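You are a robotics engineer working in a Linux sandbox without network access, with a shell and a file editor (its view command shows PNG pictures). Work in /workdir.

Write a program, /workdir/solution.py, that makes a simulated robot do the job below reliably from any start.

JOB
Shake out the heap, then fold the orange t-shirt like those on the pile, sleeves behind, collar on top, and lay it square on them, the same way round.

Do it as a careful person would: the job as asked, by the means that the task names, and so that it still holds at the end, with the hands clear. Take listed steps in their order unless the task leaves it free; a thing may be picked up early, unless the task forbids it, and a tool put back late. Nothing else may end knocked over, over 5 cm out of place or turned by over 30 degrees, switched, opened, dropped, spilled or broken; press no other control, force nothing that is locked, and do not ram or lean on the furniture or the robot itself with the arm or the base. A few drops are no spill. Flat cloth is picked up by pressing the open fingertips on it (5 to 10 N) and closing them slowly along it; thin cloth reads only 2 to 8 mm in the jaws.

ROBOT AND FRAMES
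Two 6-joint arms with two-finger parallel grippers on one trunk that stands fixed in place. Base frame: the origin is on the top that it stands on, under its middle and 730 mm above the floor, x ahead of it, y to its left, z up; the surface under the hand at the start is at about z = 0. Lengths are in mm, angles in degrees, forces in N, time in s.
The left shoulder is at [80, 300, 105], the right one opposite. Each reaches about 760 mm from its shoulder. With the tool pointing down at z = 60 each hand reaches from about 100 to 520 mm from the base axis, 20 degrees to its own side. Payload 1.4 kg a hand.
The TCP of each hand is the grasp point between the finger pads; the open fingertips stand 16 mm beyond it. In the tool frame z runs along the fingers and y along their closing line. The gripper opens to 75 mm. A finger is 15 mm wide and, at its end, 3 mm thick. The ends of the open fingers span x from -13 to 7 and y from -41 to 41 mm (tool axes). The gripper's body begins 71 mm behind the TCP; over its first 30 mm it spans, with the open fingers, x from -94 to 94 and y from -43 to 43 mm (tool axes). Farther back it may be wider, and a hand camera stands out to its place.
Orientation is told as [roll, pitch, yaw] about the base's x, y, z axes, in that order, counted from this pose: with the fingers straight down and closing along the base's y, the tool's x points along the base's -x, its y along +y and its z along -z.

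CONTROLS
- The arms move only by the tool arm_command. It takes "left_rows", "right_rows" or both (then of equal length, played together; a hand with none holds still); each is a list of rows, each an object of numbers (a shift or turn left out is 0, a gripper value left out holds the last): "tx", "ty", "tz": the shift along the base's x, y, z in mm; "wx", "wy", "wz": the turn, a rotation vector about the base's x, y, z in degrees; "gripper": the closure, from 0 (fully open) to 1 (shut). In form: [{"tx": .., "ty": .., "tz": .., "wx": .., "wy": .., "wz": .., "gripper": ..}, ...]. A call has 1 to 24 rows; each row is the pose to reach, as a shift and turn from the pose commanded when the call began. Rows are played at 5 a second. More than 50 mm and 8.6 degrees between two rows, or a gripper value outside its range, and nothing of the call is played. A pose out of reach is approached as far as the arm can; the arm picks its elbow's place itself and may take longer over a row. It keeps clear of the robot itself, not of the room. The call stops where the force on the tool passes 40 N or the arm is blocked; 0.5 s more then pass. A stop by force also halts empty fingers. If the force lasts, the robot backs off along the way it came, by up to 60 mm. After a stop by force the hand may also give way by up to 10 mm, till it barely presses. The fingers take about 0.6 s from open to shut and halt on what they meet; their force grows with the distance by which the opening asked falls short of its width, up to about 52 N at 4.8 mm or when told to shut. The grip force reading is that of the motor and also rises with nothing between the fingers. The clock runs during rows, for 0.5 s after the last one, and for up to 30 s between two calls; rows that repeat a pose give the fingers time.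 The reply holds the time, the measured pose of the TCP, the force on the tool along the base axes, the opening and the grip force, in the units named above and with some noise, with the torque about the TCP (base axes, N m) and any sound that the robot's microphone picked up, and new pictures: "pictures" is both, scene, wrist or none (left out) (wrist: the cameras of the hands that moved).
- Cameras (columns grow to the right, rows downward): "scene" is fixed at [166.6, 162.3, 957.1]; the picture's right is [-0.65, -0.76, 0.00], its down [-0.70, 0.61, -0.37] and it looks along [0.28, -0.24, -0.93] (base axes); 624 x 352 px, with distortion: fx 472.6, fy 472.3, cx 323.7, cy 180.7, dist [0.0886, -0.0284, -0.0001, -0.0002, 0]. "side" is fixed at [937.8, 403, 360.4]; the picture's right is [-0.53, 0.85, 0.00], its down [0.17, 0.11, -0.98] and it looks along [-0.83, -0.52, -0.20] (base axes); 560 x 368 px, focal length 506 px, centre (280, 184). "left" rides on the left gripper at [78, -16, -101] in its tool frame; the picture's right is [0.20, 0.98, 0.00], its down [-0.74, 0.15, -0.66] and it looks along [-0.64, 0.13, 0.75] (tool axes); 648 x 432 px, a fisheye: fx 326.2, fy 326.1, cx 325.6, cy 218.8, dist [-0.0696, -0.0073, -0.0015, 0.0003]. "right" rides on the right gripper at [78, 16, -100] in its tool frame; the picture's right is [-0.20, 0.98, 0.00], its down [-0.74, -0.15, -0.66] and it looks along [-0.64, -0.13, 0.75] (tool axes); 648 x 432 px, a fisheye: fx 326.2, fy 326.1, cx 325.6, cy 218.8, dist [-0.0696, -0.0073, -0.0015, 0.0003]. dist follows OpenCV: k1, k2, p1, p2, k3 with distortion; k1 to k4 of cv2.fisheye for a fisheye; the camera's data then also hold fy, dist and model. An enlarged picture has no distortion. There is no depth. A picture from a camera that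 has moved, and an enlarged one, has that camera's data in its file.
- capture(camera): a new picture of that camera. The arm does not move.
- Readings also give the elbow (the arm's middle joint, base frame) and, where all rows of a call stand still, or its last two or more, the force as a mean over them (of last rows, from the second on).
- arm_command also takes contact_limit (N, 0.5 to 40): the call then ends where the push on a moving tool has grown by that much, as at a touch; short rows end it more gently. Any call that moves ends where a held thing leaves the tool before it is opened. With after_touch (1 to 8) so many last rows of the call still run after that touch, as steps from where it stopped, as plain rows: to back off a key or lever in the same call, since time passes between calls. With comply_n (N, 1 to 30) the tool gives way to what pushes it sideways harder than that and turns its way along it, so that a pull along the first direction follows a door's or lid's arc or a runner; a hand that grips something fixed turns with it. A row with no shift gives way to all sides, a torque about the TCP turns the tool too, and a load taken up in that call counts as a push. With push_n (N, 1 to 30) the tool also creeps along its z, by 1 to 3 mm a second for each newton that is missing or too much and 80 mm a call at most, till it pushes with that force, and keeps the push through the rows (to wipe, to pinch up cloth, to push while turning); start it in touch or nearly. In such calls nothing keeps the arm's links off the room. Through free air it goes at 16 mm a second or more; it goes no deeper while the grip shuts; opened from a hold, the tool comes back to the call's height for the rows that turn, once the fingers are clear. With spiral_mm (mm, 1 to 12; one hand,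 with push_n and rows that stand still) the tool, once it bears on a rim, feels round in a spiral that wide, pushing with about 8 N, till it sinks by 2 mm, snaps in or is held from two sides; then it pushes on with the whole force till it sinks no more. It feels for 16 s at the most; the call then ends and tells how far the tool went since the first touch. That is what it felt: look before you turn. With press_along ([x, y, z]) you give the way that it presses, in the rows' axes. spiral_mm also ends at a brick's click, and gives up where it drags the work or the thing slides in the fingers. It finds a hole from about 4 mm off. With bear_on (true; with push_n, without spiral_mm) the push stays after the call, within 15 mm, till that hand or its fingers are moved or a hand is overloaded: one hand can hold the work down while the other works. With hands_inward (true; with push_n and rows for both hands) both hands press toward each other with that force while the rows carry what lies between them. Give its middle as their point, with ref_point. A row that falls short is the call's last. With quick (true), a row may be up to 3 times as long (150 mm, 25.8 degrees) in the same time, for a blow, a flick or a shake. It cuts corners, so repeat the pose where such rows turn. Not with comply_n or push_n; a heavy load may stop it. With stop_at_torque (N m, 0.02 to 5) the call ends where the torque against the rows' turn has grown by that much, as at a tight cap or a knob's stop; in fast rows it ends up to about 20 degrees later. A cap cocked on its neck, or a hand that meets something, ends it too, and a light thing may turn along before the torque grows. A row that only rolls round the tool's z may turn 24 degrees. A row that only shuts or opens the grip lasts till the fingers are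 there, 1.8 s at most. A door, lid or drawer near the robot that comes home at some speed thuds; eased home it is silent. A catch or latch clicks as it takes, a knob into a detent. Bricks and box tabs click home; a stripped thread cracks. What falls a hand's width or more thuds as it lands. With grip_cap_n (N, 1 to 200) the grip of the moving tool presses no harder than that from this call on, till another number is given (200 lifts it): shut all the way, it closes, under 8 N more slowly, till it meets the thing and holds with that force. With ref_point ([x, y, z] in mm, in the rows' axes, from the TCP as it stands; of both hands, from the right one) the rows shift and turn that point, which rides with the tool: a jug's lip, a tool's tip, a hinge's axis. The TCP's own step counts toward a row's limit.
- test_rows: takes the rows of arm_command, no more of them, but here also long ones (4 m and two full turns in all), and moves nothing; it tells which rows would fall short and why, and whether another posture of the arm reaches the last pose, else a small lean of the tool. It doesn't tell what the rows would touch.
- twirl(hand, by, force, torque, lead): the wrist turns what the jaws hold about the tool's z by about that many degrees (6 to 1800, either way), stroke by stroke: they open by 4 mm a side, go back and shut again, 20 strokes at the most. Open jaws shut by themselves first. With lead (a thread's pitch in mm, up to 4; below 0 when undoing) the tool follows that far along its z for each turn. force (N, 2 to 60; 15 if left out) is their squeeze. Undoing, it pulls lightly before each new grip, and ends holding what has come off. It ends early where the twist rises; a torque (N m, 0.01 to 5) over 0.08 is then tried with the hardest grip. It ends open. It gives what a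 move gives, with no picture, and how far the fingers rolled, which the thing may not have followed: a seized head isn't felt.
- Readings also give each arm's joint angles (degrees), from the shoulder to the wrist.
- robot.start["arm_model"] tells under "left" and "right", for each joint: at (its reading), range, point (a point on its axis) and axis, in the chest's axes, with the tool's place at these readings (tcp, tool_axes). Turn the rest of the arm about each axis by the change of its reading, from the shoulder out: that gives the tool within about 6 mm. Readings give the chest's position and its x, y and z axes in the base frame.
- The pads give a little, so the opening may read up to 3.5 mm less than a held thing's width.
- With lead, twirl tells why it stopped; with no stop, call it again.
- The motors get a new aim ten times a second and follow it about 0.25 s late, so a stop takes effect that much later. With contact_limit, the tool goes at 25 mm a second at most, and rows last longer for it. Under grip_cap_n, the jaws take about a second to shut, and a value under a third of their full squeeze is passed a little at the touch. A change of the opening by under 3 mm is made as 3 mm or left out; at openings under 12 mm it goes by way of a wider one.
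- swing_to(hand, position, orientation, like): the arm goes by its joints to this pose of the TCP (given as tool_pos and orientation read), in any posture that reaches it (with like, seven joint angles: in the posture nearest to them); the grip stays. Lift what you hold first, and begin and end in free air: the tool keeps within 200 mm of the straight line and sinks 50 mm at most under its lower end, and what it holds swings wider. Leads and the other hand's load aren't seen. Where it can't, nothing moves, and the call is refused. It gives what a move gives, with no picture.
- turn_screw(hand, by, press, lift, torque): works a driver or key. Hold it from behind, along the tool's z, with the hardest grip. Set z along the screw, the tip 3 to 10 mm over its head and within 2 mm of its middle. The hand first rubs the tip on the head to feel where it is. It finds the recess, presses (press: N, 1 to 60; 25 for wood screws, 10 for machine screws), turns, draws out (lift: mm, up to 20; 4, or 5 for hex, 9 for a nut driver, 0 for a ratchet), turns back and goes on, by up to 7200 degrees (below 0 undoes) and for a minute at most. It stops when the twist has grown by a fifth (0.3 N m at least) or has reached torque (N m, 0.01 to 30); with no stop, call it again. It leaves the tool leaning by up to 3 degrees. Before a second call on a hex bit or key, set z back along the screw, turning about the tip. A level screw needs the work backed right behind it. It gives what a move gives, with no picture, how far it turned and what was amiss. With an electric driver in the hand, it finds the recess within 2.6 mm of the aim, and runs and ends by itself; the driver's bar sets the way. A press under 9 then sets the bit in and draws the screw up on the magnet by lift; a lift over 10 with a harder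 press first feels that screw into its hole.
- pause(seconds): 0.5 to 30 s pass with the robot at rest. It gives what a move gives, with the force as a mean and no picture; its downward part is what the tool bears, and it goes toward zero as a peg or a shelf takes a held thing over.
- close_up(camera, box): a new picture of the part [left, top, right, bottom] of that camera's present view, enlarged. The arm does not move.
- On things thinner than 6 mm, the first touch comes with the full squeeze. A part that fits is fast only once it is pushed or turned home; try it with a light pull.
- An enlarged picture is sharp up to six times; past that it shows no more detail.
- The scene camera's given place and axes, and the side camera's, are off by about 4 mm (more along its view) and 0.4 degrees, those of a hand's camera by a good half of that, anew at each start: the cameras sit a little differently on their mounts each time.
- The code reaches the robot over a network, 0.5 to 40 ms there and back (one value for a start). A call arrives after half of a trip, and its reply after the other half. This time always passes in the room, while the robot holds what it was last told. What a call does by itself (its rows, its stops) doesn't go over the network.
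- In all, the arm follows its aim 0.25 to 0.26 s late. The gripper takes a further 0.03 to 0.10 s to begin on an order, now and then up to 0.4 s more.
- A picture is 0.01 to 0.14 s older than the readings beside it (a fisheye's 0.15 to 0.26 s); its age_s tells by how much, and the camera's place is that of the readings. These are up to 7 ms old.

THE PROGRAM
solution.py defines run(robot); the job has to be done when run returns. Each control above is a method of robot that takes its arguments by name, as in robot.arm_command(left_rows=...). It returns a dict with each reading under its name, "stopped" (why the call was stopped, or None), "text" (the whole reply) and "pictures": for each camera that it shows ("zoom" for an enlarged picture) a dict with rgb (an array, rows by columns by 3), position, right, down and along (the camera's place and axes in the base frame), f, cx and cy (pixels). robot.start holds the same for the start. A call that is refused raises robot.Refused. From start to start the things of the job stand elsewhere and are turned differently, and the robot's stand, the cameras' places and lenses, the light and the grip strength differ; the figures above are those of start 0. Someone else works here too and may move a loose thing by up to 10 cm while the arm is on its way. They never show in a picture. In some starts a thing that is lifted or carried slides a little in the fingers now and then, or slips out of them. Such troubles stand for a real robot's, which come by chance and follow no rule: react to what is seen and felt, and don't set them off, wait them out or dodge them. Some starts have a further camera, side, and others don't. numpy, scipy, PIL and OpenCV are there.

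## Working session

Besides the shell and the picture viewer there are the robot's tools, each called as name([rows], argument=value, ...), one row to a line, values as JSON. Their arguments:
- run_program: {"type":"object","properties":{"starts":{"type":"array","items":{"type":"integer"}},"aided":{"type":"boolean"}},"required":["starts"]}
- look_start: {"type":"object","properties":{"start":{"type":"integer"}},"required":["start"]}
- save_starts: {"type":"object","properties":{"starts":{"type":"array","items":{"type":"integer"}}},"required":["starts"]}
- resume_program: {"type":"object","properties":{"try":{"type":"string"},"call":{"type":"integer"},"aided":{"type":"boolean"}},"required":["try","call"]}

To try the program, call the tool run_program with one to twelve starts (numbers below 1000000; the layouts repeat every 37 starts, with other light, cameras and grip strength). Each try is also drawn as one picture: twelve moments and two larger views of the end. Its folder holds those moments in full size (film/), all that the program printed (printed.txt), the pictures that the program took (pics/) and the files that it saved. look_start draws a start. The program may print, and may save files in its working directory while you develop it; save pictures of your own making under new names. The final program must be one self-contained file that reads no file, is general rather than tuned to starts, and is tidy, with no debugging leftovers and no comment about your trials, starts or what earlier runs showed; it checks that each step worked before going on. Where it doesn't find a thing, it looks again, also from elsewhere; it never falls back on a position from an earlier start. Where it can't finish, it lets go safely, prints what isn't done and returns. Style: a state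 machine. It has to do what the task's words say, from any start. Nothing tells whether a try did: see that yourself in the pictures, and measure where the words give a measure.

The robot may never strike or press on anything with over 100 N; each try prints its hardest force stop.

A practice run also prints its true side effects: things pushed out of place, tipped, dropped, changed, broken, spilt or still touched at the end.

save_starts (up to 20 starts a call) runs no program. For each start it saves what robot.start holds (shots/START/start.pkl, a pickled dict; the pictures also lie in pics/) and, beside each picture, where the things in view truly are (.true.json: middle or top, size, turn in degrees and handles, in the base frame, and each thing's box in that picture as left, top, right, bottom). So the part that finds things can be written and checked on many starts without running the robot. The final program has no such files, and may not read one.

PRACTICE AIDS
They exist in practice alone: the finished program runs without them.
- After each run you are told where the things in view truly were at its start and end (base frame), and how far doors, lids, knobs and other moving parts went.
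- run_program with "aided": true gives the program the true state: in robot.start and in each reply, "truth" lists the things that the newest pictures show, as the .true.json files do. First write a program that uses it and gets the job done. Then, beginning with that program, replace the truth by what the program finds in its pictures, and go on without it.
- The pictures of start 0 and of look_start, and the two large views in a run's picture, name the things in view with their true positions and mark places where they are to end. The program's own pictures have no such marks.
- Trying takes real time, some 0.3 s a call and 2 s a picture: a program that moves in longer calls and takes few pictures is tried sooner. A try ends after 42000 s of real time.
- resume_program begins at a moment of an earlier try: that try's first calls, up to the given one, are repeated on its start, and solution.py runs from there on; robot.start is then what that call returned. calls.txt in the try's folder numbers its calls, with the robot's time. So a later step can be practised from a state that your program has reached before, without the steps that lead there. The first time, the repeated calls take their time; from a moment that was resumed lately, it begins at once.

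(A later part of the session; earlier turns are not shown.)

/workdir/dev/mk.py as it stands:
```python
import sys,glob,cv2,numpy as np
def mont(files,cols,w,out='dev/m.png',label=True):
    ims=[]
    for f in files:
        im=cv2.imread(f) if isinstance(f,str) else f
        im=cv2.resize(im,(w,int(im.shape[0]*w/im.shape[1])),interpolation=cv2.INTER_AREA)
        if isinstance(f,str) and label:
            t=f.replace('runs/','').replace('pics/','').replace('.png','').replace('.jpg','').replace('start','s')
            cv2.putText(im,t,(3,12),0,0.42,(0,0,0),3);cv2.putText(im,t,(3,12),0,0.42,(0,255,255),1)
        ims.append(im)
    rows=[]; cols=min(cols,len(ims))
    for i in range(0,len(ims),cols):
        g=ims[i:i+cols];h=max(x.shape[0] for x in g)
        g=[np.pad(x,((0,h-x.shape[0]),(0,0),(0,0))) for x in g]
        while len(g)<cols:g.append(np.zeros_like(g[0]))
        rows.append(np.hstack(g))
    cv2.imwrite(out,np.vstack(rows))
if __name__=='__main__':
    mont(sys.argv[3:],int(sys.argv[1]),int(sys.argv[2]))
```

View /workdir/dev/m0.png

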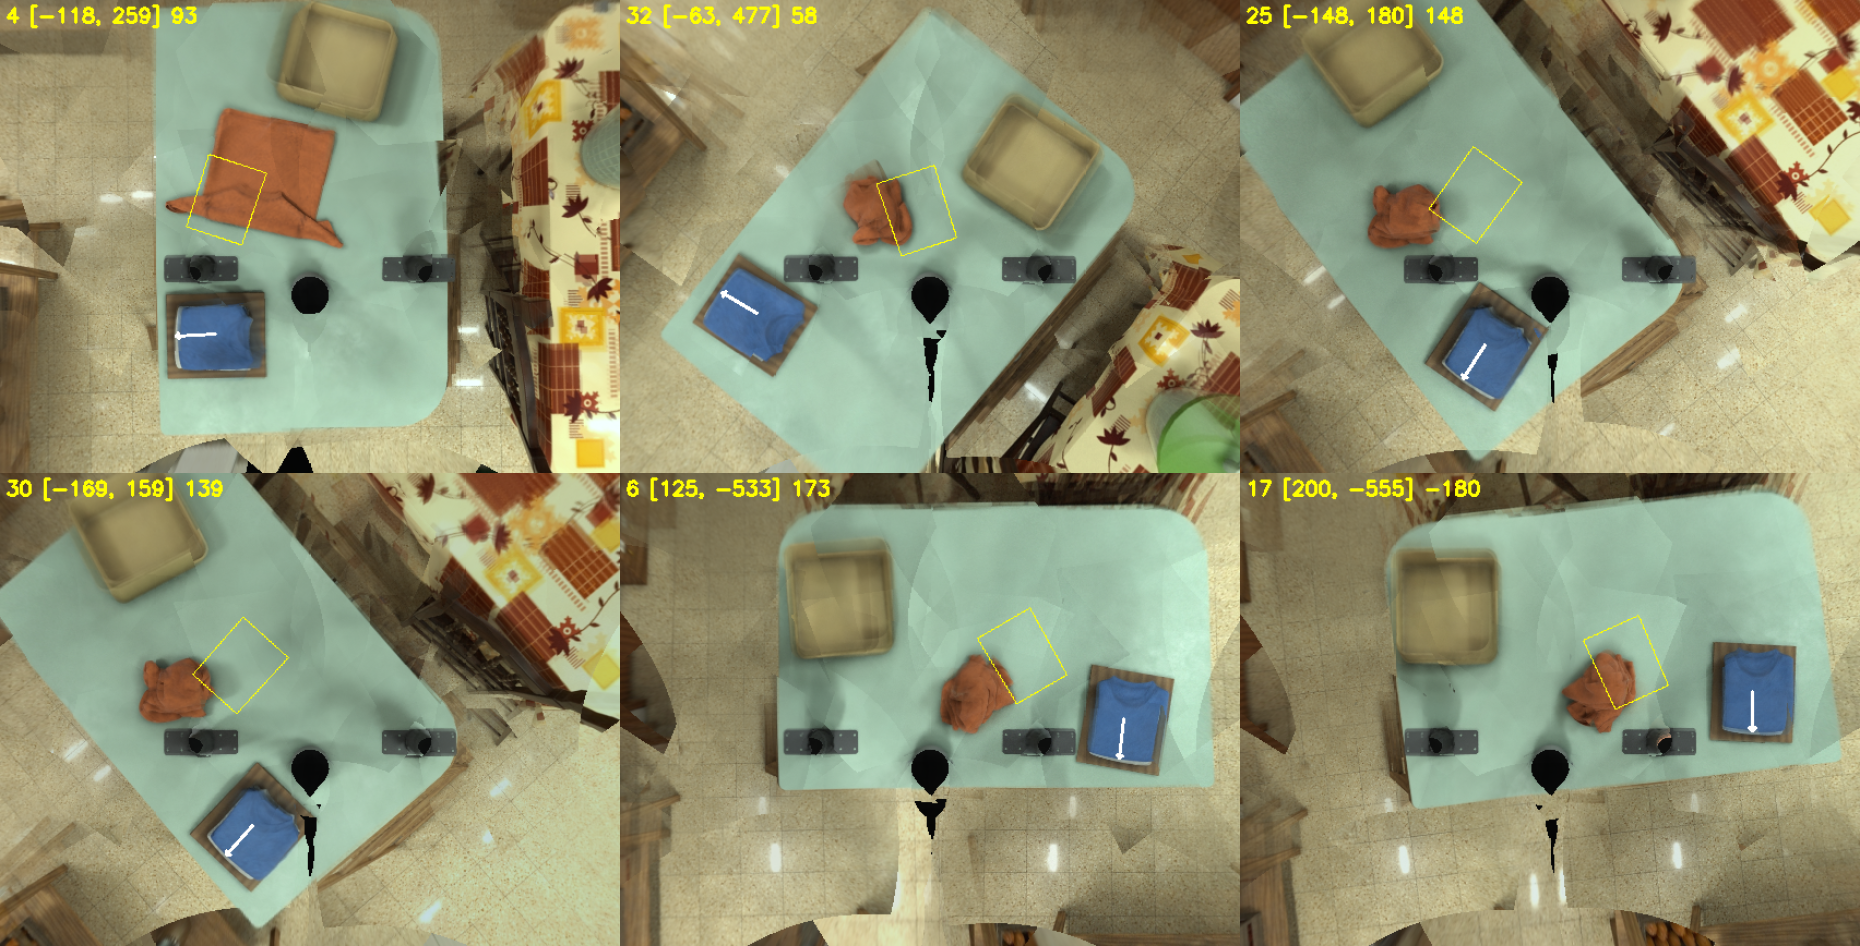

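View /workdir/dev/m.png

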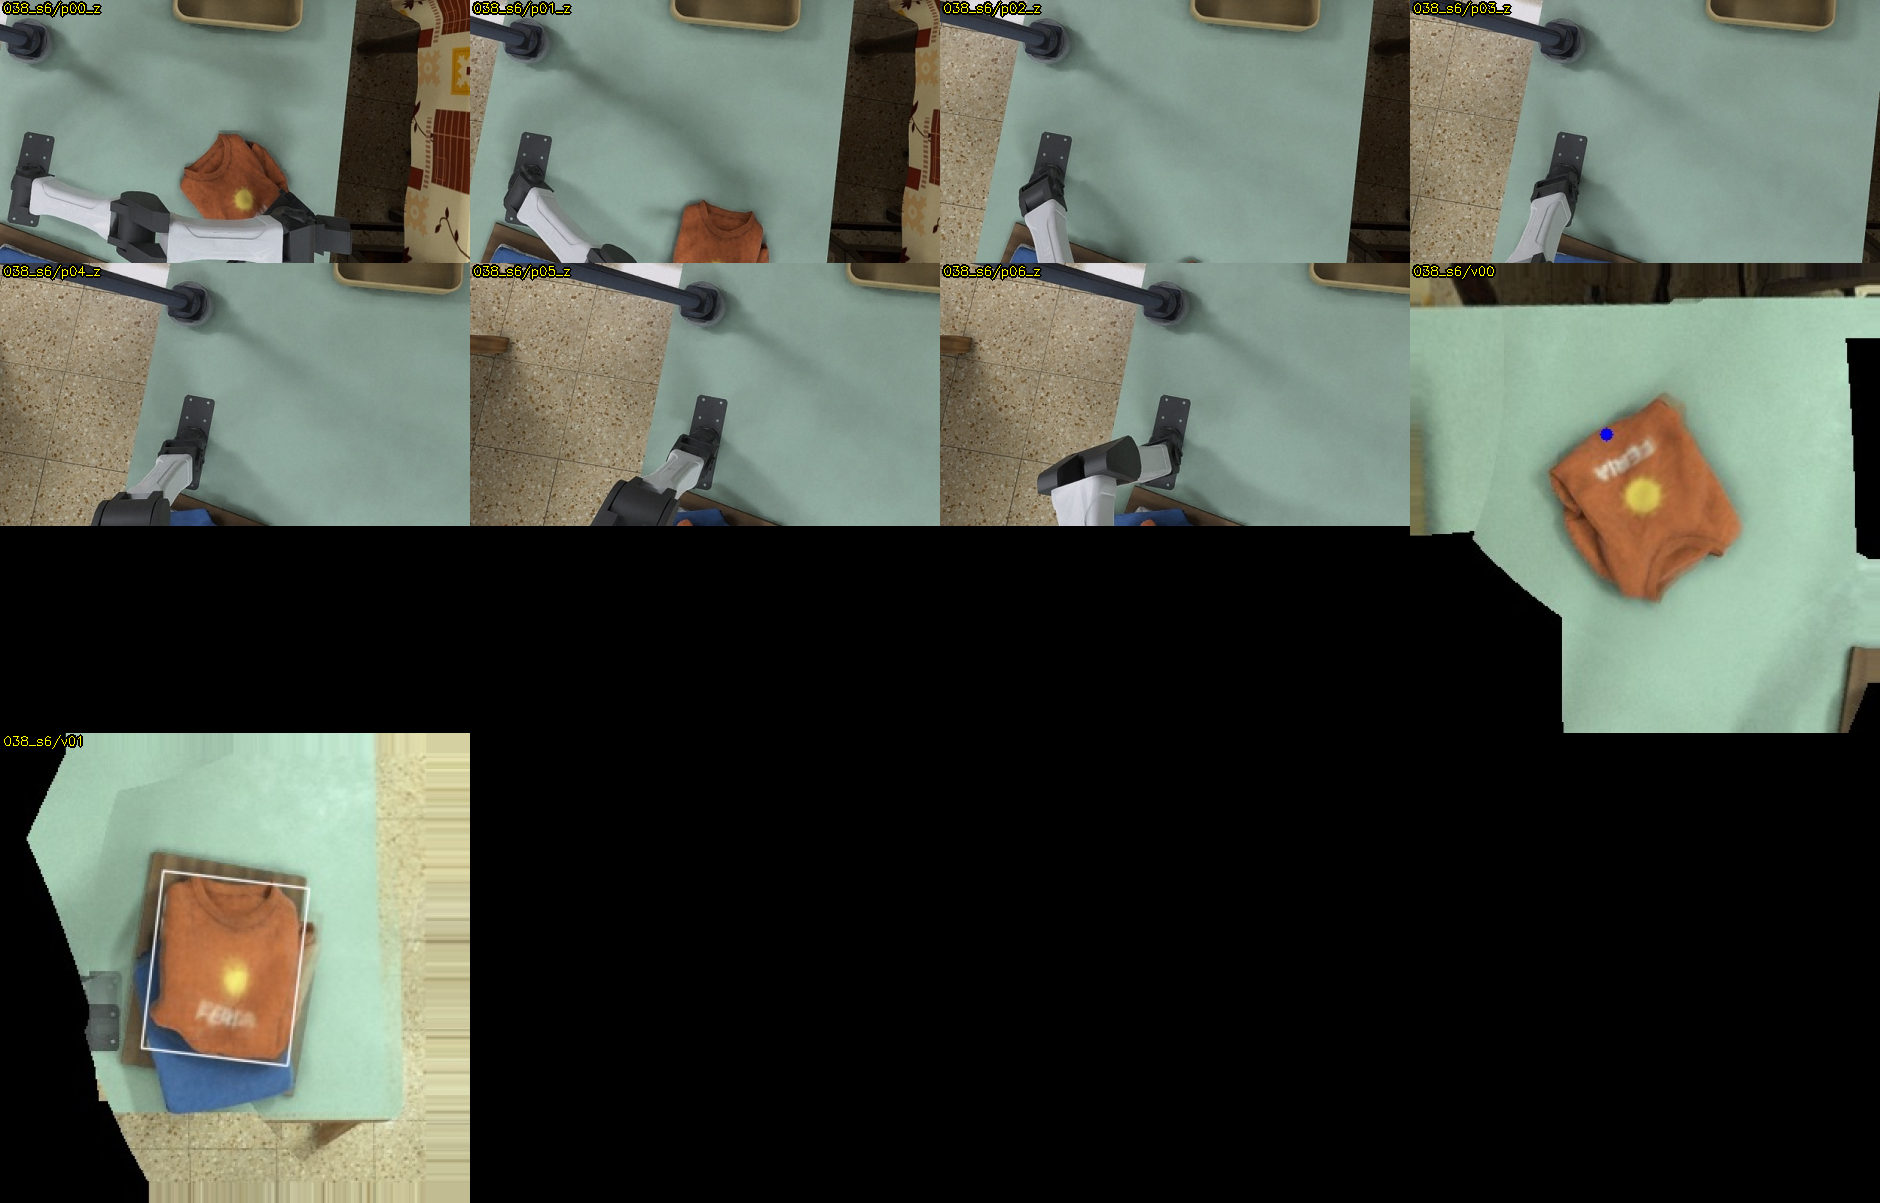

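```bash
cd /workdir; for r in 027_start31 028_start31 029_start31; do echo == $r; sed -n '/^def main/,/^STATE/p' runs/$r/solution.py | grep -v ^STATE | cut -c1-260 | tail -22; cut -c1-200 runs/$r/log.txt | grep -v "^  #"; done; python3 dev/mk.py 7 270 runs/027_start31/*.jpg runs/028_start31/*.jpg runs/029_start31/*.jpg runs/048_start13/*.jpg
```

```text
== 027_start31
    for a, b in zip([3] + cuts, cuts + [-3]):
        hands.advance(plan, slice(a, b), pace); hands.check_hold(plan); snap(robot, ('side',))
    log('WIDTHS', [hands.rig.width(h) for h in plan]); hands.let_go(plan)
def final(robot, j):
    inspect_pile(j.eyes, j.pile); snap(robot)
GOALS = np.array([[105, 83], [105, -83], [-89, -88], [-89, 88]], float)
def corners_of(k, pile):
    L = pile.local(k.sight.outline); return L[(L @ (CORNERS * [[1, 1], [1, 1], [.6, 1], [.6, 1]]).T).argmax(0)]
def tug(robot, j, k):
    C = corners_of(k, j.pile); lack = np.maximum((GOALS - C) * CORNERS, 0); i = norm(lack).argmax(); log('NOTE corners', R0(C), 'lack', R0(norm(lack)))
    if norm(lack[i]) < 12: return False
    pull = GOALS[i] - C[i]; a = C[i] - CORNERS[i] * [14, 14]
    way = at_height(j.pile.place(np.linspace(a, a + pull + 4 * unit(pull), 5)), PILE_TOP + np.array([4, 16, 20, 18, 12]))
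    d = j.pile.bearing + angle(pull)
    j.hands.make(j.hands.plan_either(Stroke(way, d, 30., opening=44., wipe=at_height(15 * heading(d), 3.))), CREEP); return True
def main(robot):
    j = job_of(robot, (431, 249, 1.2)); f = Frame(np.array([324., -131.]), 18.); j.around = f.place([[0, 100], [0, -100], [230, 100], [230, -100]])
    p = trace_packet(j.look(10.), f)
    carry_snap(robot, j.hands, plan_lone_stack(j.hands, p, j.pile), [6, 8, 17, 20], 34.)
    for n in range(6):
        k = inspect_pile(j.eyes, j.pile); snap(robot, ('side',))
        if n == 5 or not tug(robot, j, k): break
PACKET [327, -135] 24.1 [220, 184] fill 0.93
LOOK 0 0 #8   call 8 area 37444 {'own_corners': [[505, -98, 16], [493, -49, 11], [439, -61, 4], [397, -73, 15]], 'neck': [531, -45, 2], 'top_z': 44, 'lies_open': 0.28}
PINCH [('l', (0, -10, 0), (0, 0, 15), 3.4)]
WIDTHS [3.0]
OVERHANG far,left,near,right [-14, 30, 66, -9] med [-31, 11, 21, -21] collar -32 7.5 False ([[-84, -55, 67], [-93, 68, 54], [-180, 19, 45], [-42, 25, 66]], [-102, 44], 103.0)
NOTE corners [[6, 102], [79, -60], [-64, -85], [-128, 76]] lack [99, 35, 25, 12]
LOOK 1 1 #33   call 33 area 36744 {'own_corners': [[348, 192, 67], [337, 315, 54], [251, 264, 45], [388, 273, 66]], 'neck': [328, 291, 53], 'top_z': 103, 'lies_open': 0.27}
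PINCH [('l', (-15, 0, 0), (-15, 0, 0), 0.7)]
OVERHANG far,left,near,right [18, 31, -22, 0] med [13, 14, -39, -34] collar 42 4.4 False ([[-63, -24, 67], [17, 98, 46], [-76, 125, 38], [21, 36, 68]], [-61, 68], 102.0)
NOTE corners [[114, 93], [113, -69], [-57, -59], [-81, 121]] lack [0, 14, 43, 8]
LOOK 2 2 #50   call 50 area 36120 {'own_corners': [[369, 224, 67], [446, 347, 46], [352, 372, 38], [451, 285, 68]], 'neck': [369, 316, 51], 'top_z': 102, 'lies_open': 0.26}
PINCH [('l', (0, 0, 0), (0, 0, 0), 0.1)]
OVERHANG far,left,near,right [-2, 45, 19, 35] med [-14, 20, 5, 16] collar 62 4.8 False ([[-109, -58, 56], [16, 99, 47], [-67, 140, 18], [-15, 6, 70]], [-74, 68], 91.0)
NOTE corners [[98, 96], [78, -106], [-90, -91], [-77, 135]] lack [7, 27, 0, 12]
LOOK 3 3 #66   call 66 area 46456 {'own_corners': [[323, 189, 56], [445, 348, 47], [361, 388, 18], [416, 255, 70]], 'neck': [356, 315, 51], 'top_z': 91, 'lies_open': 0.32}
PINCH [('l', (0, -10, 0), (0, -10, 0), 0.9)]
OVERHANG far,left,near,right [1, 45, 5, 23] med [-5, 20, 0, 11] collar 54 3.6 False ([[-94, -72, 58], [16, 99, 46], [-67, 140, 18], [-11, 6, 70]], [-75, 66], 90.0)
NOTE corners [[100, 98], [108, -81], [-70, -105], [-77, 135]] lack [5, 2, 19, 12]
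LOOK 4 4 #82   call 82 area 45304 {'own_corners': [[339, 175, 58], [445, 348, 46], [361, 388, 18], [420, 255, 70]], 'neck': [355, 313, 51], 'top_z': 90, 'lies_open': 0.32}
PINCH [('l', (0, 0, 0), (0, 0, 0), 0.0)]
OVERHANG far,left,near,right [1, 41, 13, 31] med [-10, 16, 1, 14] collar 60 4.2 False ([[-104, -65, 56], [16, 99, 46], [-67, 140, 18], [-12, 7, 70]], [-76, 64], 90.0)
NOTE corners [[106, 85], [84, -90], [-86, -99], [-79, 133]] lack [0, 21, 3, 10]
LOOK 5 5 #97   call 97 area 44840 {'own_corners': [[328, 182, 56], [445, 348, 46], [361, 388, 18], [419, 256, 70]], 'neck': [354, 311, 51], 'top_z': 90, 'lies_open': 0.32}
PINCH [('l', (0, -10, 0), (0, -10, 0), 1.2)]
OVERHANG far,left,near,right [5, 43, -1, 31] med [-1, 20, -6, 16] collar 58 3.8 False ([[-92, -73, 58], [16, 99, 46], [-68, 139, 22], [-5, 3, 69]], [-75, 59], 89.0)
LOOK 6 6 #114   call 114 area 46208 {'own_corners': [[341, 174, 58], [445, 348, 46], [360, 387, 22], [426, 252, 69]], 'neck': [355, 306, 51], 'top_z': 89, 'lies_open': 0.32}
== 028_start31
    PILE_TOP = 0.; plan = plan_stack(j.hands, p, T); PILE_TOP = 50.
    j.make(plan, CARRYING); j.around = T.place(CORNERS * FOLDED_HALF)
    return trace_packet(j.look(10.), Frame(T.place([110, 0]), 185.))
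def spread_open(hands, plan, i, newtons, top=75.):
    for n, w in enumerate(np.r_[0, 0, np.linspace(15, top, 7), top]):
        hands.rig.lead({h: [r.arm.pressing(r.postures[i], newtons + n % 2)] for h, r in plan.items()}, CREEP, {h: w for h in plan})
    hands.rig.flush()
def main(robot):
    j = job_of(robot, (431, 249, 1.2)); p = flip_on_table(robot, j); H = j.hands; log('NOTE flipped at call', robot.n)
    pt = p.frame.place([30, 0]); L = p.length - 22
    raised, laid = carrying_ends(pt, p.frame.bearing, L, Frame(j.pile.place([-5, 0]), j.pile.bearing)); laid[-1, 2] = PILE_TOP + 8
    way = np.vstack([raised, np.linspace(raised[-1], laid[0], 4)[1:-1], laid])
    plan = H.plan({'left': Stroke(way, np.interp(np.arange(16), [5, 8], [p.frame.bearing - 90, j.pile.bearing + 90]), 5., opening=75.)})
    H.misses = 1; H.pinch(plan); snap(robot, ('side',))
    for a, b in ((3, 6), (6, 8), (8, 12), (12, 15), (15, -3)):
        H.advance(plan, slice(a, b), 30.); H.check_hold(plan); snap(robot, ('side',))
    spread_open(H, plan, -4, 8.); H.advance(plan, slice(-3, None), GENTLE)
    inspect_pile(j.eyes, j.pile); snap(robot, ('side',))
    for u in (0, -60):
        plan = H.plan({'left': Stroke(at_height(j.pile.place([[u, 0]]), PILE_TOP + 6.), j.pile.bearing + 90., 5., opening=0.)})
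        H.rig.travel({'left': plan['left'].postures[0]}); H.advance(plan, slice(1, 3), GENTLE); spread_open(H, plan, 2, 5.); H.advance(plan, slice(-3, None), GENTLE)
        inspect_pile(j.eyes, j.pile); snap(robot, ('side',))
PACKET [326, -135] 23.9 [222, 183] fill 0.92
LOOK 0 0 #8   call 8 area 37424 {'own_corners': [[505, -98, 16], [493, -49, 11], [439, -61, 4], [397, -73, 15]], 'neck': [531, -45, 2], 'top_z': 44, 'lies_open': 0.28}
PINCH [('r', (15, 20, 0), (15, 20, 15), 5.9), ('l', (15, -20, 0), (15, -10, 0), 2.8)]
PACKET [473, -62] 188.7 [224, 191] fill 0.93
NOTE flipped at call 20
LOOK 1 1 #20   call 20 area 39592 {'own_corners': [[341, -142, 9], [324, -48, 5], [306, -66, 27], [361, -70, 19]], 'neck': [257, -95, 2], 'top_z': 51, 'lies_open': 0.29}
PINCH [('l', (0, -20, 0), (0, -10, 0), 3.0)]
OVERHANG far,left,near,right [-12, -6, 25, -1] med [-18, -20, 16, -10] collar -5 5.9 False ([[-60, -34, 64], [-50, 6, 78], [-87, 36, 67], [-6, 11, 96]], [-124, 7], 106.0)
LOOK 2 2 #45   call 45 area 35068 {'own_corners': [[374, 209, 65], [386, 262, 74], [344, 286, 67], [428, 263, 63]], 'neck': [311, 251, 59], 'top_z': 92, 'lies_open': 0.26}
OVERHANG far,left,near,right [-12, -4, 23, 0] med [-17, -18, 14, -4] collar -6 5.3 False ([[-59, -39, 65], [-48, 11, 75], [-89, 38, 67], [-4, 15, 76]], [-119, 7], 97.0)
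LOOK 3 3 #57   call 57 area 36180 {'own_corners': [[371, 215, 52], [384, 282, 60], [341, 310, 66], [425, 272, 77]], 'neck': [307, 281, 61], 'top_z': 96, 'lies_open': 0.26}
OVERHANG far,left,near,right [-12, 16, 24, 0] med [-19, -10, 16, -16] collar 4 5.6 False ([[-61, -31, 54], [-47, 28, 66], [-89, 62, 66], [-5, 21, 78]], [-126, 31], 96.0)
LOOK 4 4 #69   call 69 area 36940 {'own_corners': [[371, 217, 54], [383, 276, 66], [341, 309, 66], [426, 270, 78]], 'neck': [304, 277, 54], 'top_z': 96, 'lies_open': 0.26}
== 029_start31
    spread_open(H, plan, -4, 8.); H.advance(plan, slice(-3, None), GENTLE)
    inspect_pile(j.eyes, j.pile); snap(robot, ('side',))
    for u in (0, -60):
        plan = H.plan({'left': Stroke(at_height(j.pile.place([[u, 0]]), PILE_TOP + 6.), j.pile.bearing + 90., 5., opening=0.)})
        H.rig.travel({'left': plan['left'].postures[0]}); H.advance(plan, slice(1, 3), GENTLE); spread_open(H, plan, 2, 5.); H.advance(plan, slice(-3, None), GENTLE)
        inspect_pile(j.eyes, j.pile); snap(robot, ('side',))
def zoom(robot):
    cv2.imwrite('p%02d_z.jpg' % NSNAP[0], robot.close_up(camera='side', box=[370, 245, 560, 368])['pictures']['zoom']['rgb'][..., ::-1]); NSNAP[0] += 1
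def lone(robot, j, p, inset):
    H = j.hands; pt = p.frame.place([inset, 0]); L = p.length - inset + 8
    raised, laid = carrying_ends(pt, p.frame.bearing, L, Frame(j.pile.place([112 - inset - 0.39 * L, 0]), j.pile.bearing)); laid[-1, 2] = PILE_TOP + 8
    way = np.vstack([raised, np.linspace(raised[-1], laid[0], 4)[1:-1], laid])
    plan = H.plan({'left': Stroke(way, np.interp(np.arange(16), [5, 8], [p.frame.bearing - 90, j.pile.bearing + 90]), 5., opening=75.)})
    H.misses = 1; H.pinch(plan); H.misses = 0
    for a, b in ((3, 12), (12, -3)):
        H.advance(plan, slice(a, b), 36.); H.check_hold(plan); snap(robot, ('side',))
    spread_open(H, plan, -4, 8.); H.advance(plan, slice(-3, None), GENTLE)
def main(robot):
    j = job_of(robot, (431, 249, 1.2)); p = flip_on_table(robot, j); lone(robot, j, p, 45.)
    for n in range(5):
        k = inspect_pile(j.eyes, j.pile); zoom(robot)
        if n == 4 or not tug(robot, j, k): break
PACKET [327, -135] 24.3 [221, 184] fill 0.92
LOOK 0 0 #8   call 8 area 37560 {'own_corners': [[505, -98, 16], [493, -49, 11], [439, -61, 4], [397, -73, 15]], 'neck': [531, -45, 2], 'top_z': 44, 'lies_open': 0.28}
PINCH [('l', (15, -30, 0), (15, -20, 0), 4.8), ('r', (0, 10, 0), (0, 20, 0), 3.0)]
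PACKET [483, -62] 182.2 [246, 190] fill 0.90
LOOK 1 1 #20   call 20 area 42196 {'own_corners': [[330, -135, 10], [328, -37, 3], [302, -39, 10], [369, -52, 14]], 'neck': [244, -83, 2], 'top_z': 45, 'lies_open': 0.31}
PINCH [('l', (0, -20, 0), (0, -10, 0), 2.6)]
OVERHANG far,left,near,right [-12, -8, 28, -1] med [-27, -24, 17, -11] collar -10 6.9 False ([[-47, -58, 64], [-79, 9, 75], [-125, 43, 52], [3, 17, 93]], [-115, -9], 109.0)
NOTE corners [[73, 50], [79, -60], [-100, -80], [-124, 76]] lack [46, 35, 8, 12]
LOOK 2 2 #38   call 38 area 33324 {'own_corners': [[385, 190, 64], [352, 256, 75], [305, 289, 52], [434, 266, 93]], 'neck': [316, 238, 58], 'top_z': 109, 'lies_open': 0.24}
PINCH [('l', (0, -10, 0), (0, -10, 0), 0.7)]
OVERHANG far,left,near,right [17, 23, -13, -39] med [8, 18, -26, -44] collar -2 4.5 False ([[-18, -24, 65], [-43, 44, 76], [-95, 70, 57], [37, 53, 89]], [-82, 28], 104.0)
NOTE corners [[82, 106], [113, -35], [-71, -41], [-92, 112]] lack [23, 48, 50, 0]
LOOK 3 3 #54   call 54 area 33320 {'own_corners': [[413, 225, 65], [387, 292, 76], [335, 317, 57], [467, 303, 89]], 'neck': [348, 275, 63], 'top_z': 104, 'lies_open': 0.23}
PINCH [('l', (0, 0, 0), (0, 0, 0), 0.0)]
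OVERHANG far,left,near,right [17, 21, 11, -6] med [5, 8, -4, -13] collar -25 4.4 False ([[-27, -40, 52], [-45, 35, 70], [-98, 58, 58], [18, 31, 91]], [-104, -15], 107.0)
NOTE corners [[72, 108], [113, -37], [-82, -79], [-96, 110]] lack [33, 46, 12, 0]
LOOK 4 4 #69   call 69 area 39728 {'own_corners': [[405, 208, 52], [385, 283, 70], [332, 305, 58], [448, 280, 91]], 'neck': [327, 232, 55], 'top_z': 107, 'lies_open': 0.28}
PINCH [('l', (0, -10, 0), (0, -10, 0), 0.7)]
OVERHANG far,left,near,right [16, 19, 5, 11] med [6, -8, -7, 7] collar -14 4.3 False ([[-27, -42, 51], [-37, 27, 73], [-87, 60, 59], [23, 8, 88]], [-103, -15], 102.0)
NOTE corners [[101, 66], [110, -83], [-88, -83], [-82, 113]] lack [18, 0, 6, 7]
LOOK 5 5 #84   call 84 area 40932 {'own_corners': [[405, 206, 51], [393, 275, 73], [343, 307, 59], [454, 257, 88]], 'neck': [328, 232, 55], 'top_z': 102, 'lies_open': 0.29}
PINCH [('l', (0, -10, 0), (0, -10, 0), 0.7)]
OVERHANG far,left,near,right [24, 17, 3, 0] med [15, 4, -10, -3] collar -14 4.9 False ([[-29, -40, 51], [-33, 35, 73], [-86, 61, 57], [28, 20, 86]], [-100, -10], 97.0)
LOOK 6 6 #99   call 99 area 42460 {'own_corners': [[403, 208, 51], [397, 283, 73], [344, 308, 57], [459, 270, 86]], 'neck': [331, 237, 55], 'top_z': 97, 'lies_open': 0.29}
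```

View /workdir/dev/m.png

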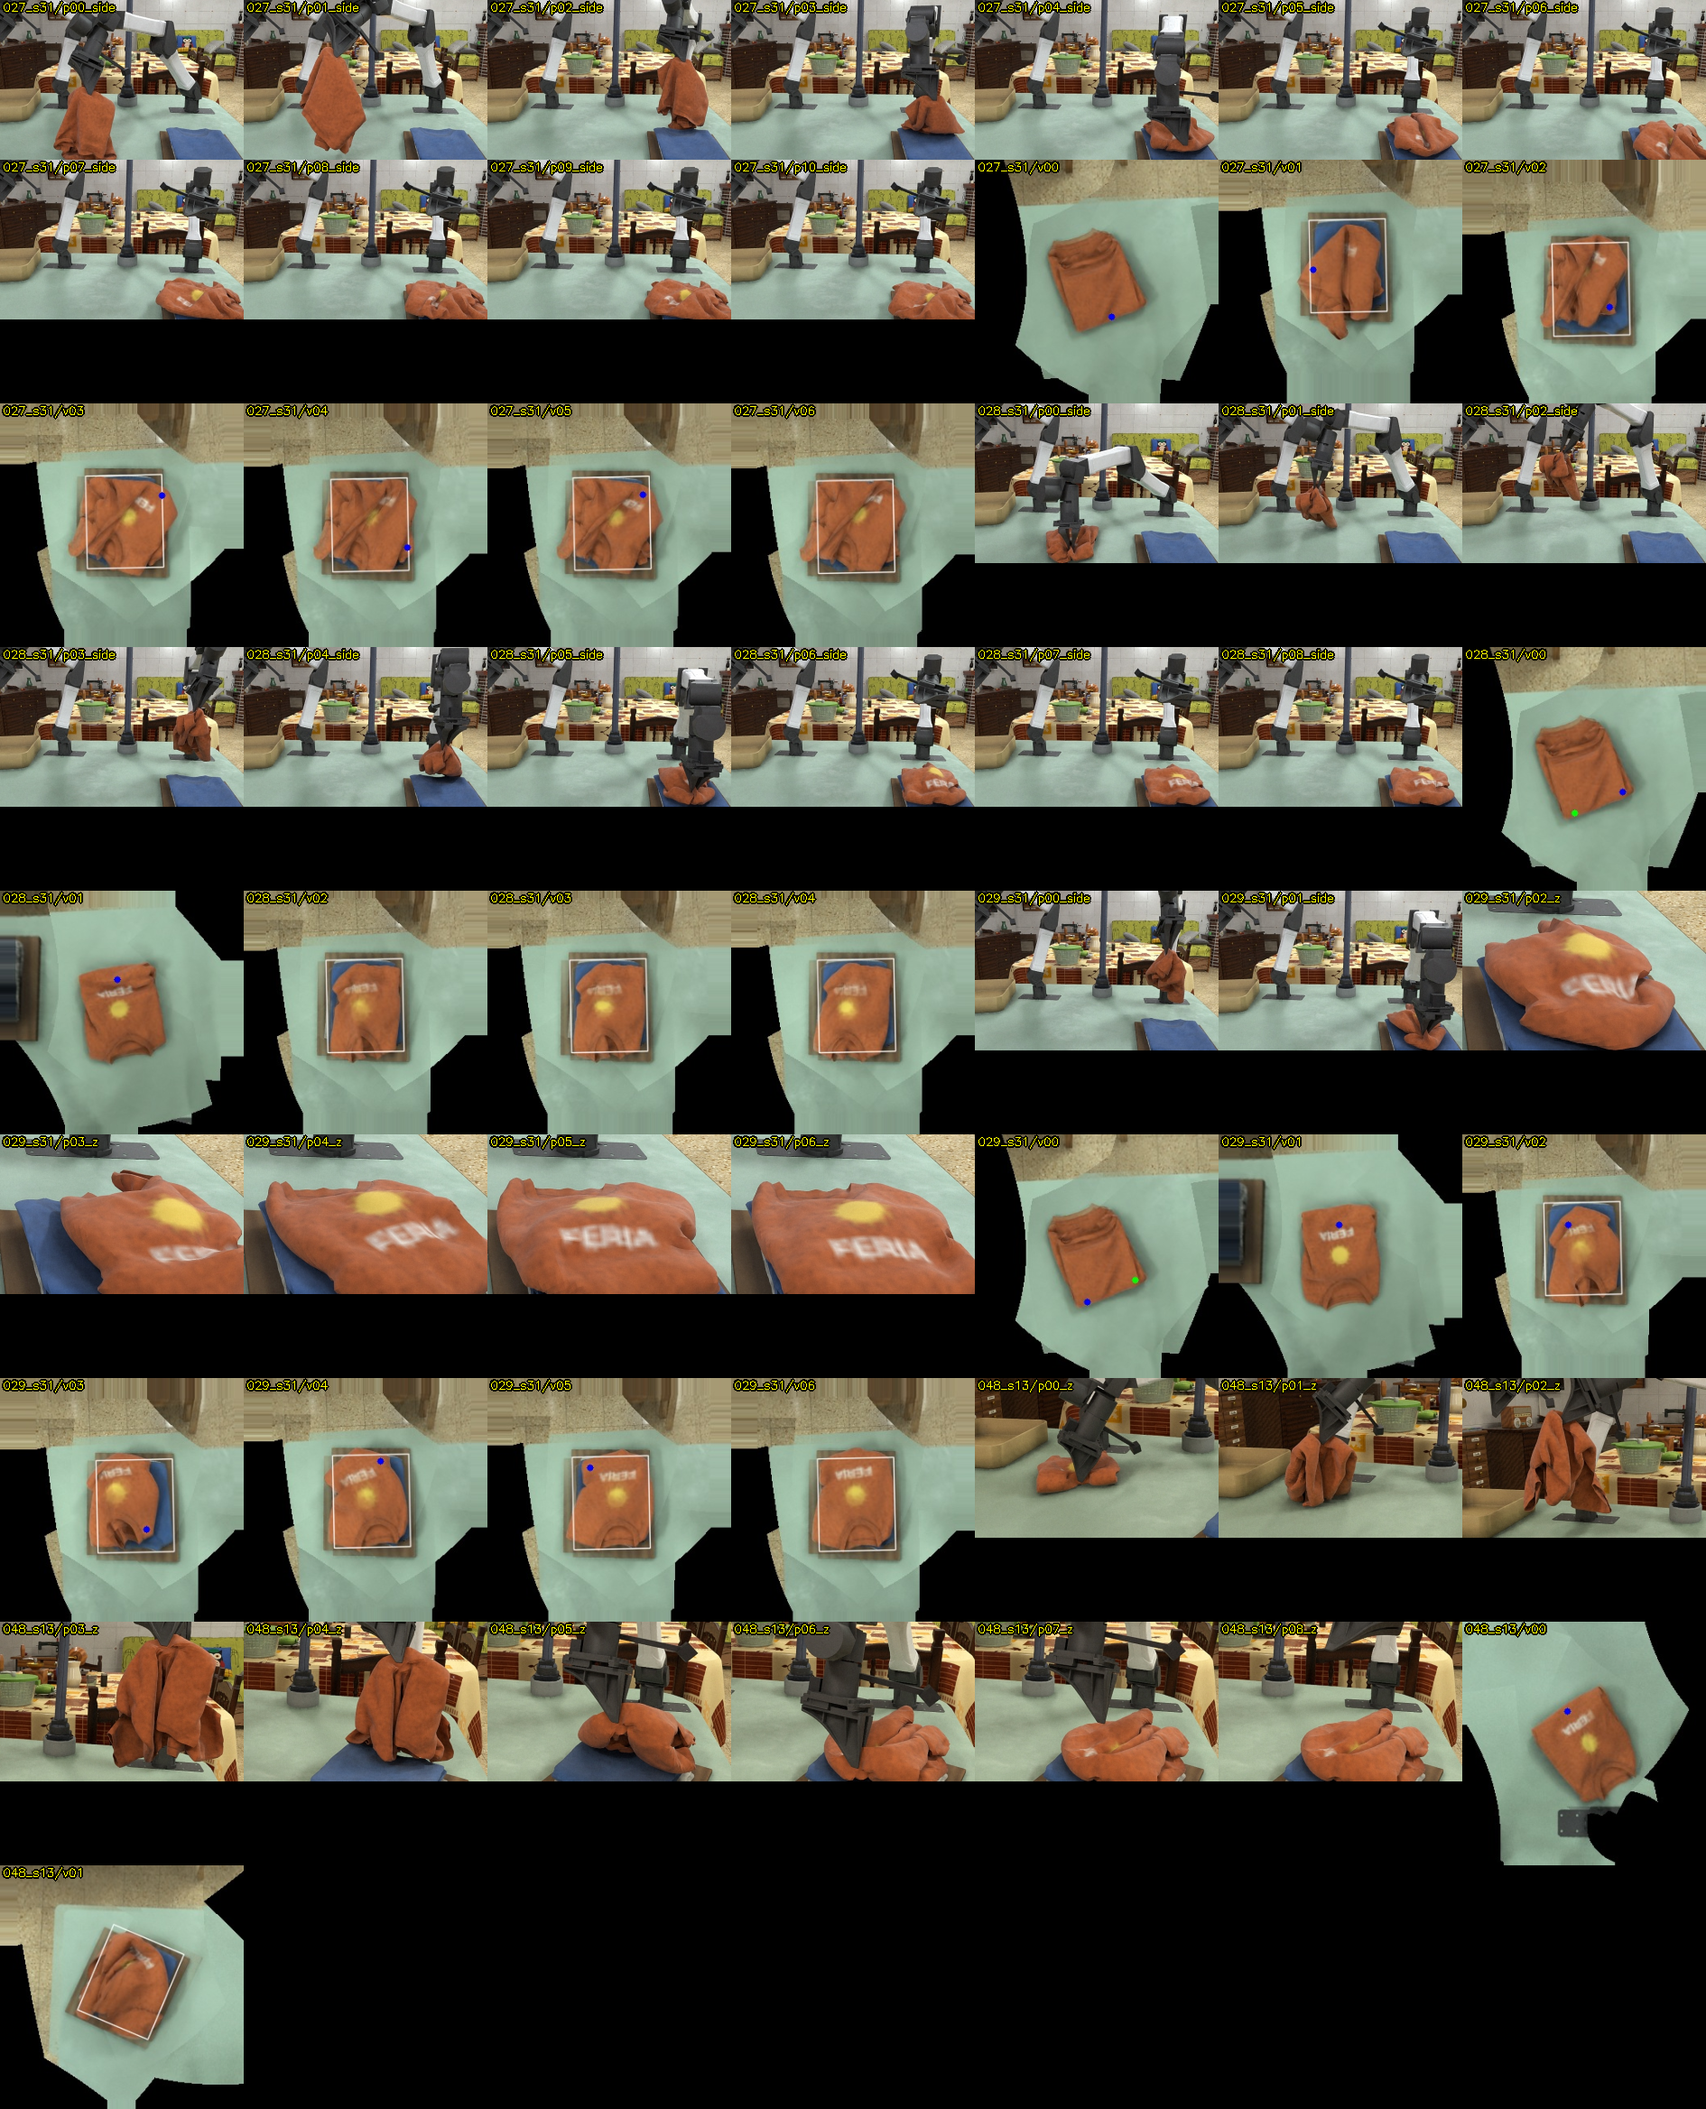

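```bash
cd /workdir; for r in 039 040 041 042 043 044; do echo == $r; sed -n '/^def main/,/^STATE/p' runs/${r}_start1/solution.py | grep -v ^STATE | cut -c1-230 | tail -4; cut -c1-160 runs/${r}_start1/log.txt | grep -E "PACKET|WIDTHS|OVERH|PINCH"; done; python3 dev/mk.py 9 210 runs/04[2-4]_start1/*.jpg
```

```text
== 039
    film(robot, j, plan_double2(j.hands, j.body), [7], CARRYING)
    j.around = j.body.frame.ahead(90).place(CORNERS * FOLDED_HALF); p = trace_packet(j.look(10.), j.body.frame); j.look_at_pile(); log('NOTE packet at call', robot.n)
    film(robot, j, plan_lift(j.hands, p, j.pile), [5, 11, 14, 16], CARRYING, 11)
    inspect_pile(j.eyes, j.pile); zoom(robot, at_height(j.pile.origin, 60.))
PINCH [('r', (-30, 10, 0), (-30, 0, -15), 2.6), ('l', (15, -40, 0), (15, -20, -45), 10.7)]
WIDTHS [2.6, 4.1]
PACKET [127, -324] 20.1 [235, 191] fill 0.93
PINCH [('l', (15, -40, 0), (45, 0, 0), 9.1), ('r', (0, 0, 0), (0, -10, 15), 6.2)]
WIDTHS [3.5, 4.3]
OVERHANG far,left,near,right [54, 56, 1, 10] b [5, 7, 10, 2] skew -2 fill 0.77 collar -2 3.3 flaw 2.67 False 90.0
== 040
    film(robot, j, plan_double2(j.hands, j.body), [7], CARRYING)
    j.around = j.body.frame.ahead(90).place(CORNERS * FOLDED_HALF); p = trace_packet(j.look(10.), j.body.frame); j.look_at_pile(); log('NOTE packet at call', robot.n)
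    film(robot, j, plan_lift(j.hands, p, j.pile, along=52., inset=18., opening=58.), [5, 8, 11, 14, 16], CARRYING, 11)
    inspect_pile(j.eyes, j.pile); zoom(robot, at_height(j.pile.origin, 60.))
PINCH [('r', (-30, 10, 0), (-30, 10, 0), 2.1), ('l', (15, -40, 0), (15, -20, -30), 8.9)]
WIDTHS [2.6, 4.1]
PACKET [162, -312] 19.1 [218, 191] fill 0.94
PINCH [('l', (0, 10, 0), (0, 0, 0), 2.5), ('r', (0, 0, 0), (0, -10, 15), 3.7)]
WIDTHS [3.5, 4.6]
OVERHANG far,left,near,right [58, 30, 4, 37] b [5, 3, 7, 13] skew 2 fill 0.77 collar -2 3.0 flaw 2.71 False 96.0
== 041
    film(robot, j, plan_double2(j.hands, j.body), [7], CARRYING)
    j.around = j.body.frame.ahead(90).place(CORNERS * FOLDED_HALF); p = trace_packet(j.look(10.), j.body.frame); p.length = min(p.length, 240); j.look_at_pile(); log('NOTE packet at call', robot.n)
    film(robot, j, plan_scoop(j.hands, p, j.pile), [6, 9, 12, 15, 17], CARRYING, 12)
    inspect_pile(j.eyes, j.pile); zoom(robot, at_height(j.pile.origin, 60.))
PINCH [('r', (-30, 10, 0), (-30, 10, 0), 2.1), ('l', (15, -40, 0), (15, -20, -30), 8.9)]
WIDTHS [3.2, 3.2]
PACKET [167, -314] 19.6 [215, 188] fill 0.95
WIDTHS [2.9, 1.7]
OVERHANG far,left,near,right [46, 3, -6, 69] b [16, 4, 13, 33] skew -2 fill 0.64 collar 41 3.0 flaw 2.85 False 93.0
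== 042
    film(robot, j, plan_double2(j.hands, j.body), [7], CARRYING)
    j.around = j.body.frame.ahead(90).place(CORNERS * FOLDED_HALF); p = trace_packet(j.look(10.), j.body.frame); p.length = min(p.length, 240); j.look_at_pile(); log('NOTE packet at call', robot.n)
    film(robot, j, plan_by_fold(j.hands, p, j.pile), [5, 8, 11, 14, 16], CARRYING, 11)
    inspect_pile(j.eyes, j.pile); zoom(robot, at_height(j.pile.origin, 60.))
PINCH [('r', (-30, 10, 0), (-30, 10, 0), 2.1), ('l', (15, -40, 0), (15, -20, -30), 9.0)]
WIDTHS [2.9, 3.2]
PACKET [176, -311] 20.0 [197, 188] fill 0.93
PINCH [('l', (0, 0, 0), (0, -10, 0), 2.8), ('r', (0, 0, 0), (0, -30, 15), 4.5)]
WIDTHS [5.8, 3.8]
OVERHANG far,left,near,right [-10, 33, 19, 9] b [2, 12, 7, 5] skew -2 fill 0.83 collar 1 5.4 flaw 1.69 True 89.0
== 043
    film(robot, j, plan_double2(j.hands, j.body, gap=42.), [], CARRYING)
    j.around = j.body.frame.ahead(90).place(CORNERS * FOLDED_HALF); p = trace_packet(j.look(10.), j.body.frame); p.length = min(p.length, 240); j.look_at_pile(); log('NOTE packet at call', robot.n)
    film(robot, j, plan_by_ends(j.hands, p, j.pile), [4, 5, 8, 11, 14], CARRYING, 11)
    inspect_pile(j.eyes, j.pile); zoom(robot, at_height(j.pile.origin, 60.))
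PINCH [('r', (-30, 10, 0), (-30, 10, 0), 2.1), ('l', (15, -40, 0), (15, -20, -30), 8.0)]
WIDTHS [3.2, 4.1]
PACKET [185, -302] 18.3 [200, 189] fill 0.95
PINCH [('r', (15, 10, 0), (15, 20, 30), 6.0), ('l', (-15, -40, 0), (-15, 0, 0), 6.7)]
WIDTHS [6.7, 6.4]
OVERHANG far,left,near,right [-18, 22, 4, -5] b [2, 1, 5, 6] skew 4 fill 0.81 collar -35 5.2 flaw 1.40 True 113.0
== 044
    j = job_of(robot, (438, 165, 10))
    k = inspect_pile(j.eyes, j.pile); zoom(robot, at_height(j.pile.origin, 60.))
    film(robot, j, plan_relay(j.hands, k), [5, 8, 11], CARRYING, 8)
    inspect_pile(j.eyes, j.pile); zoom(robot, at_height(j.pile.origin, 60.))
OVERHANG far,left,near,right [5, 3, 18, 15] b [3, 3, 7, 4] skew 7 fill 0.83 collar -29 4.2 flaw 1.17 True 92.0
PINCH [('r', (15, 20, 0), (15, 30, 15), 5.2), ('l', (0, -20, 0), (0, -10, 0), 1.8)]
    flush_look([o.stroke.way[0] for o in plan.values()]); log('PINCH', brief(plan)); return old(self, plan, *a)
```

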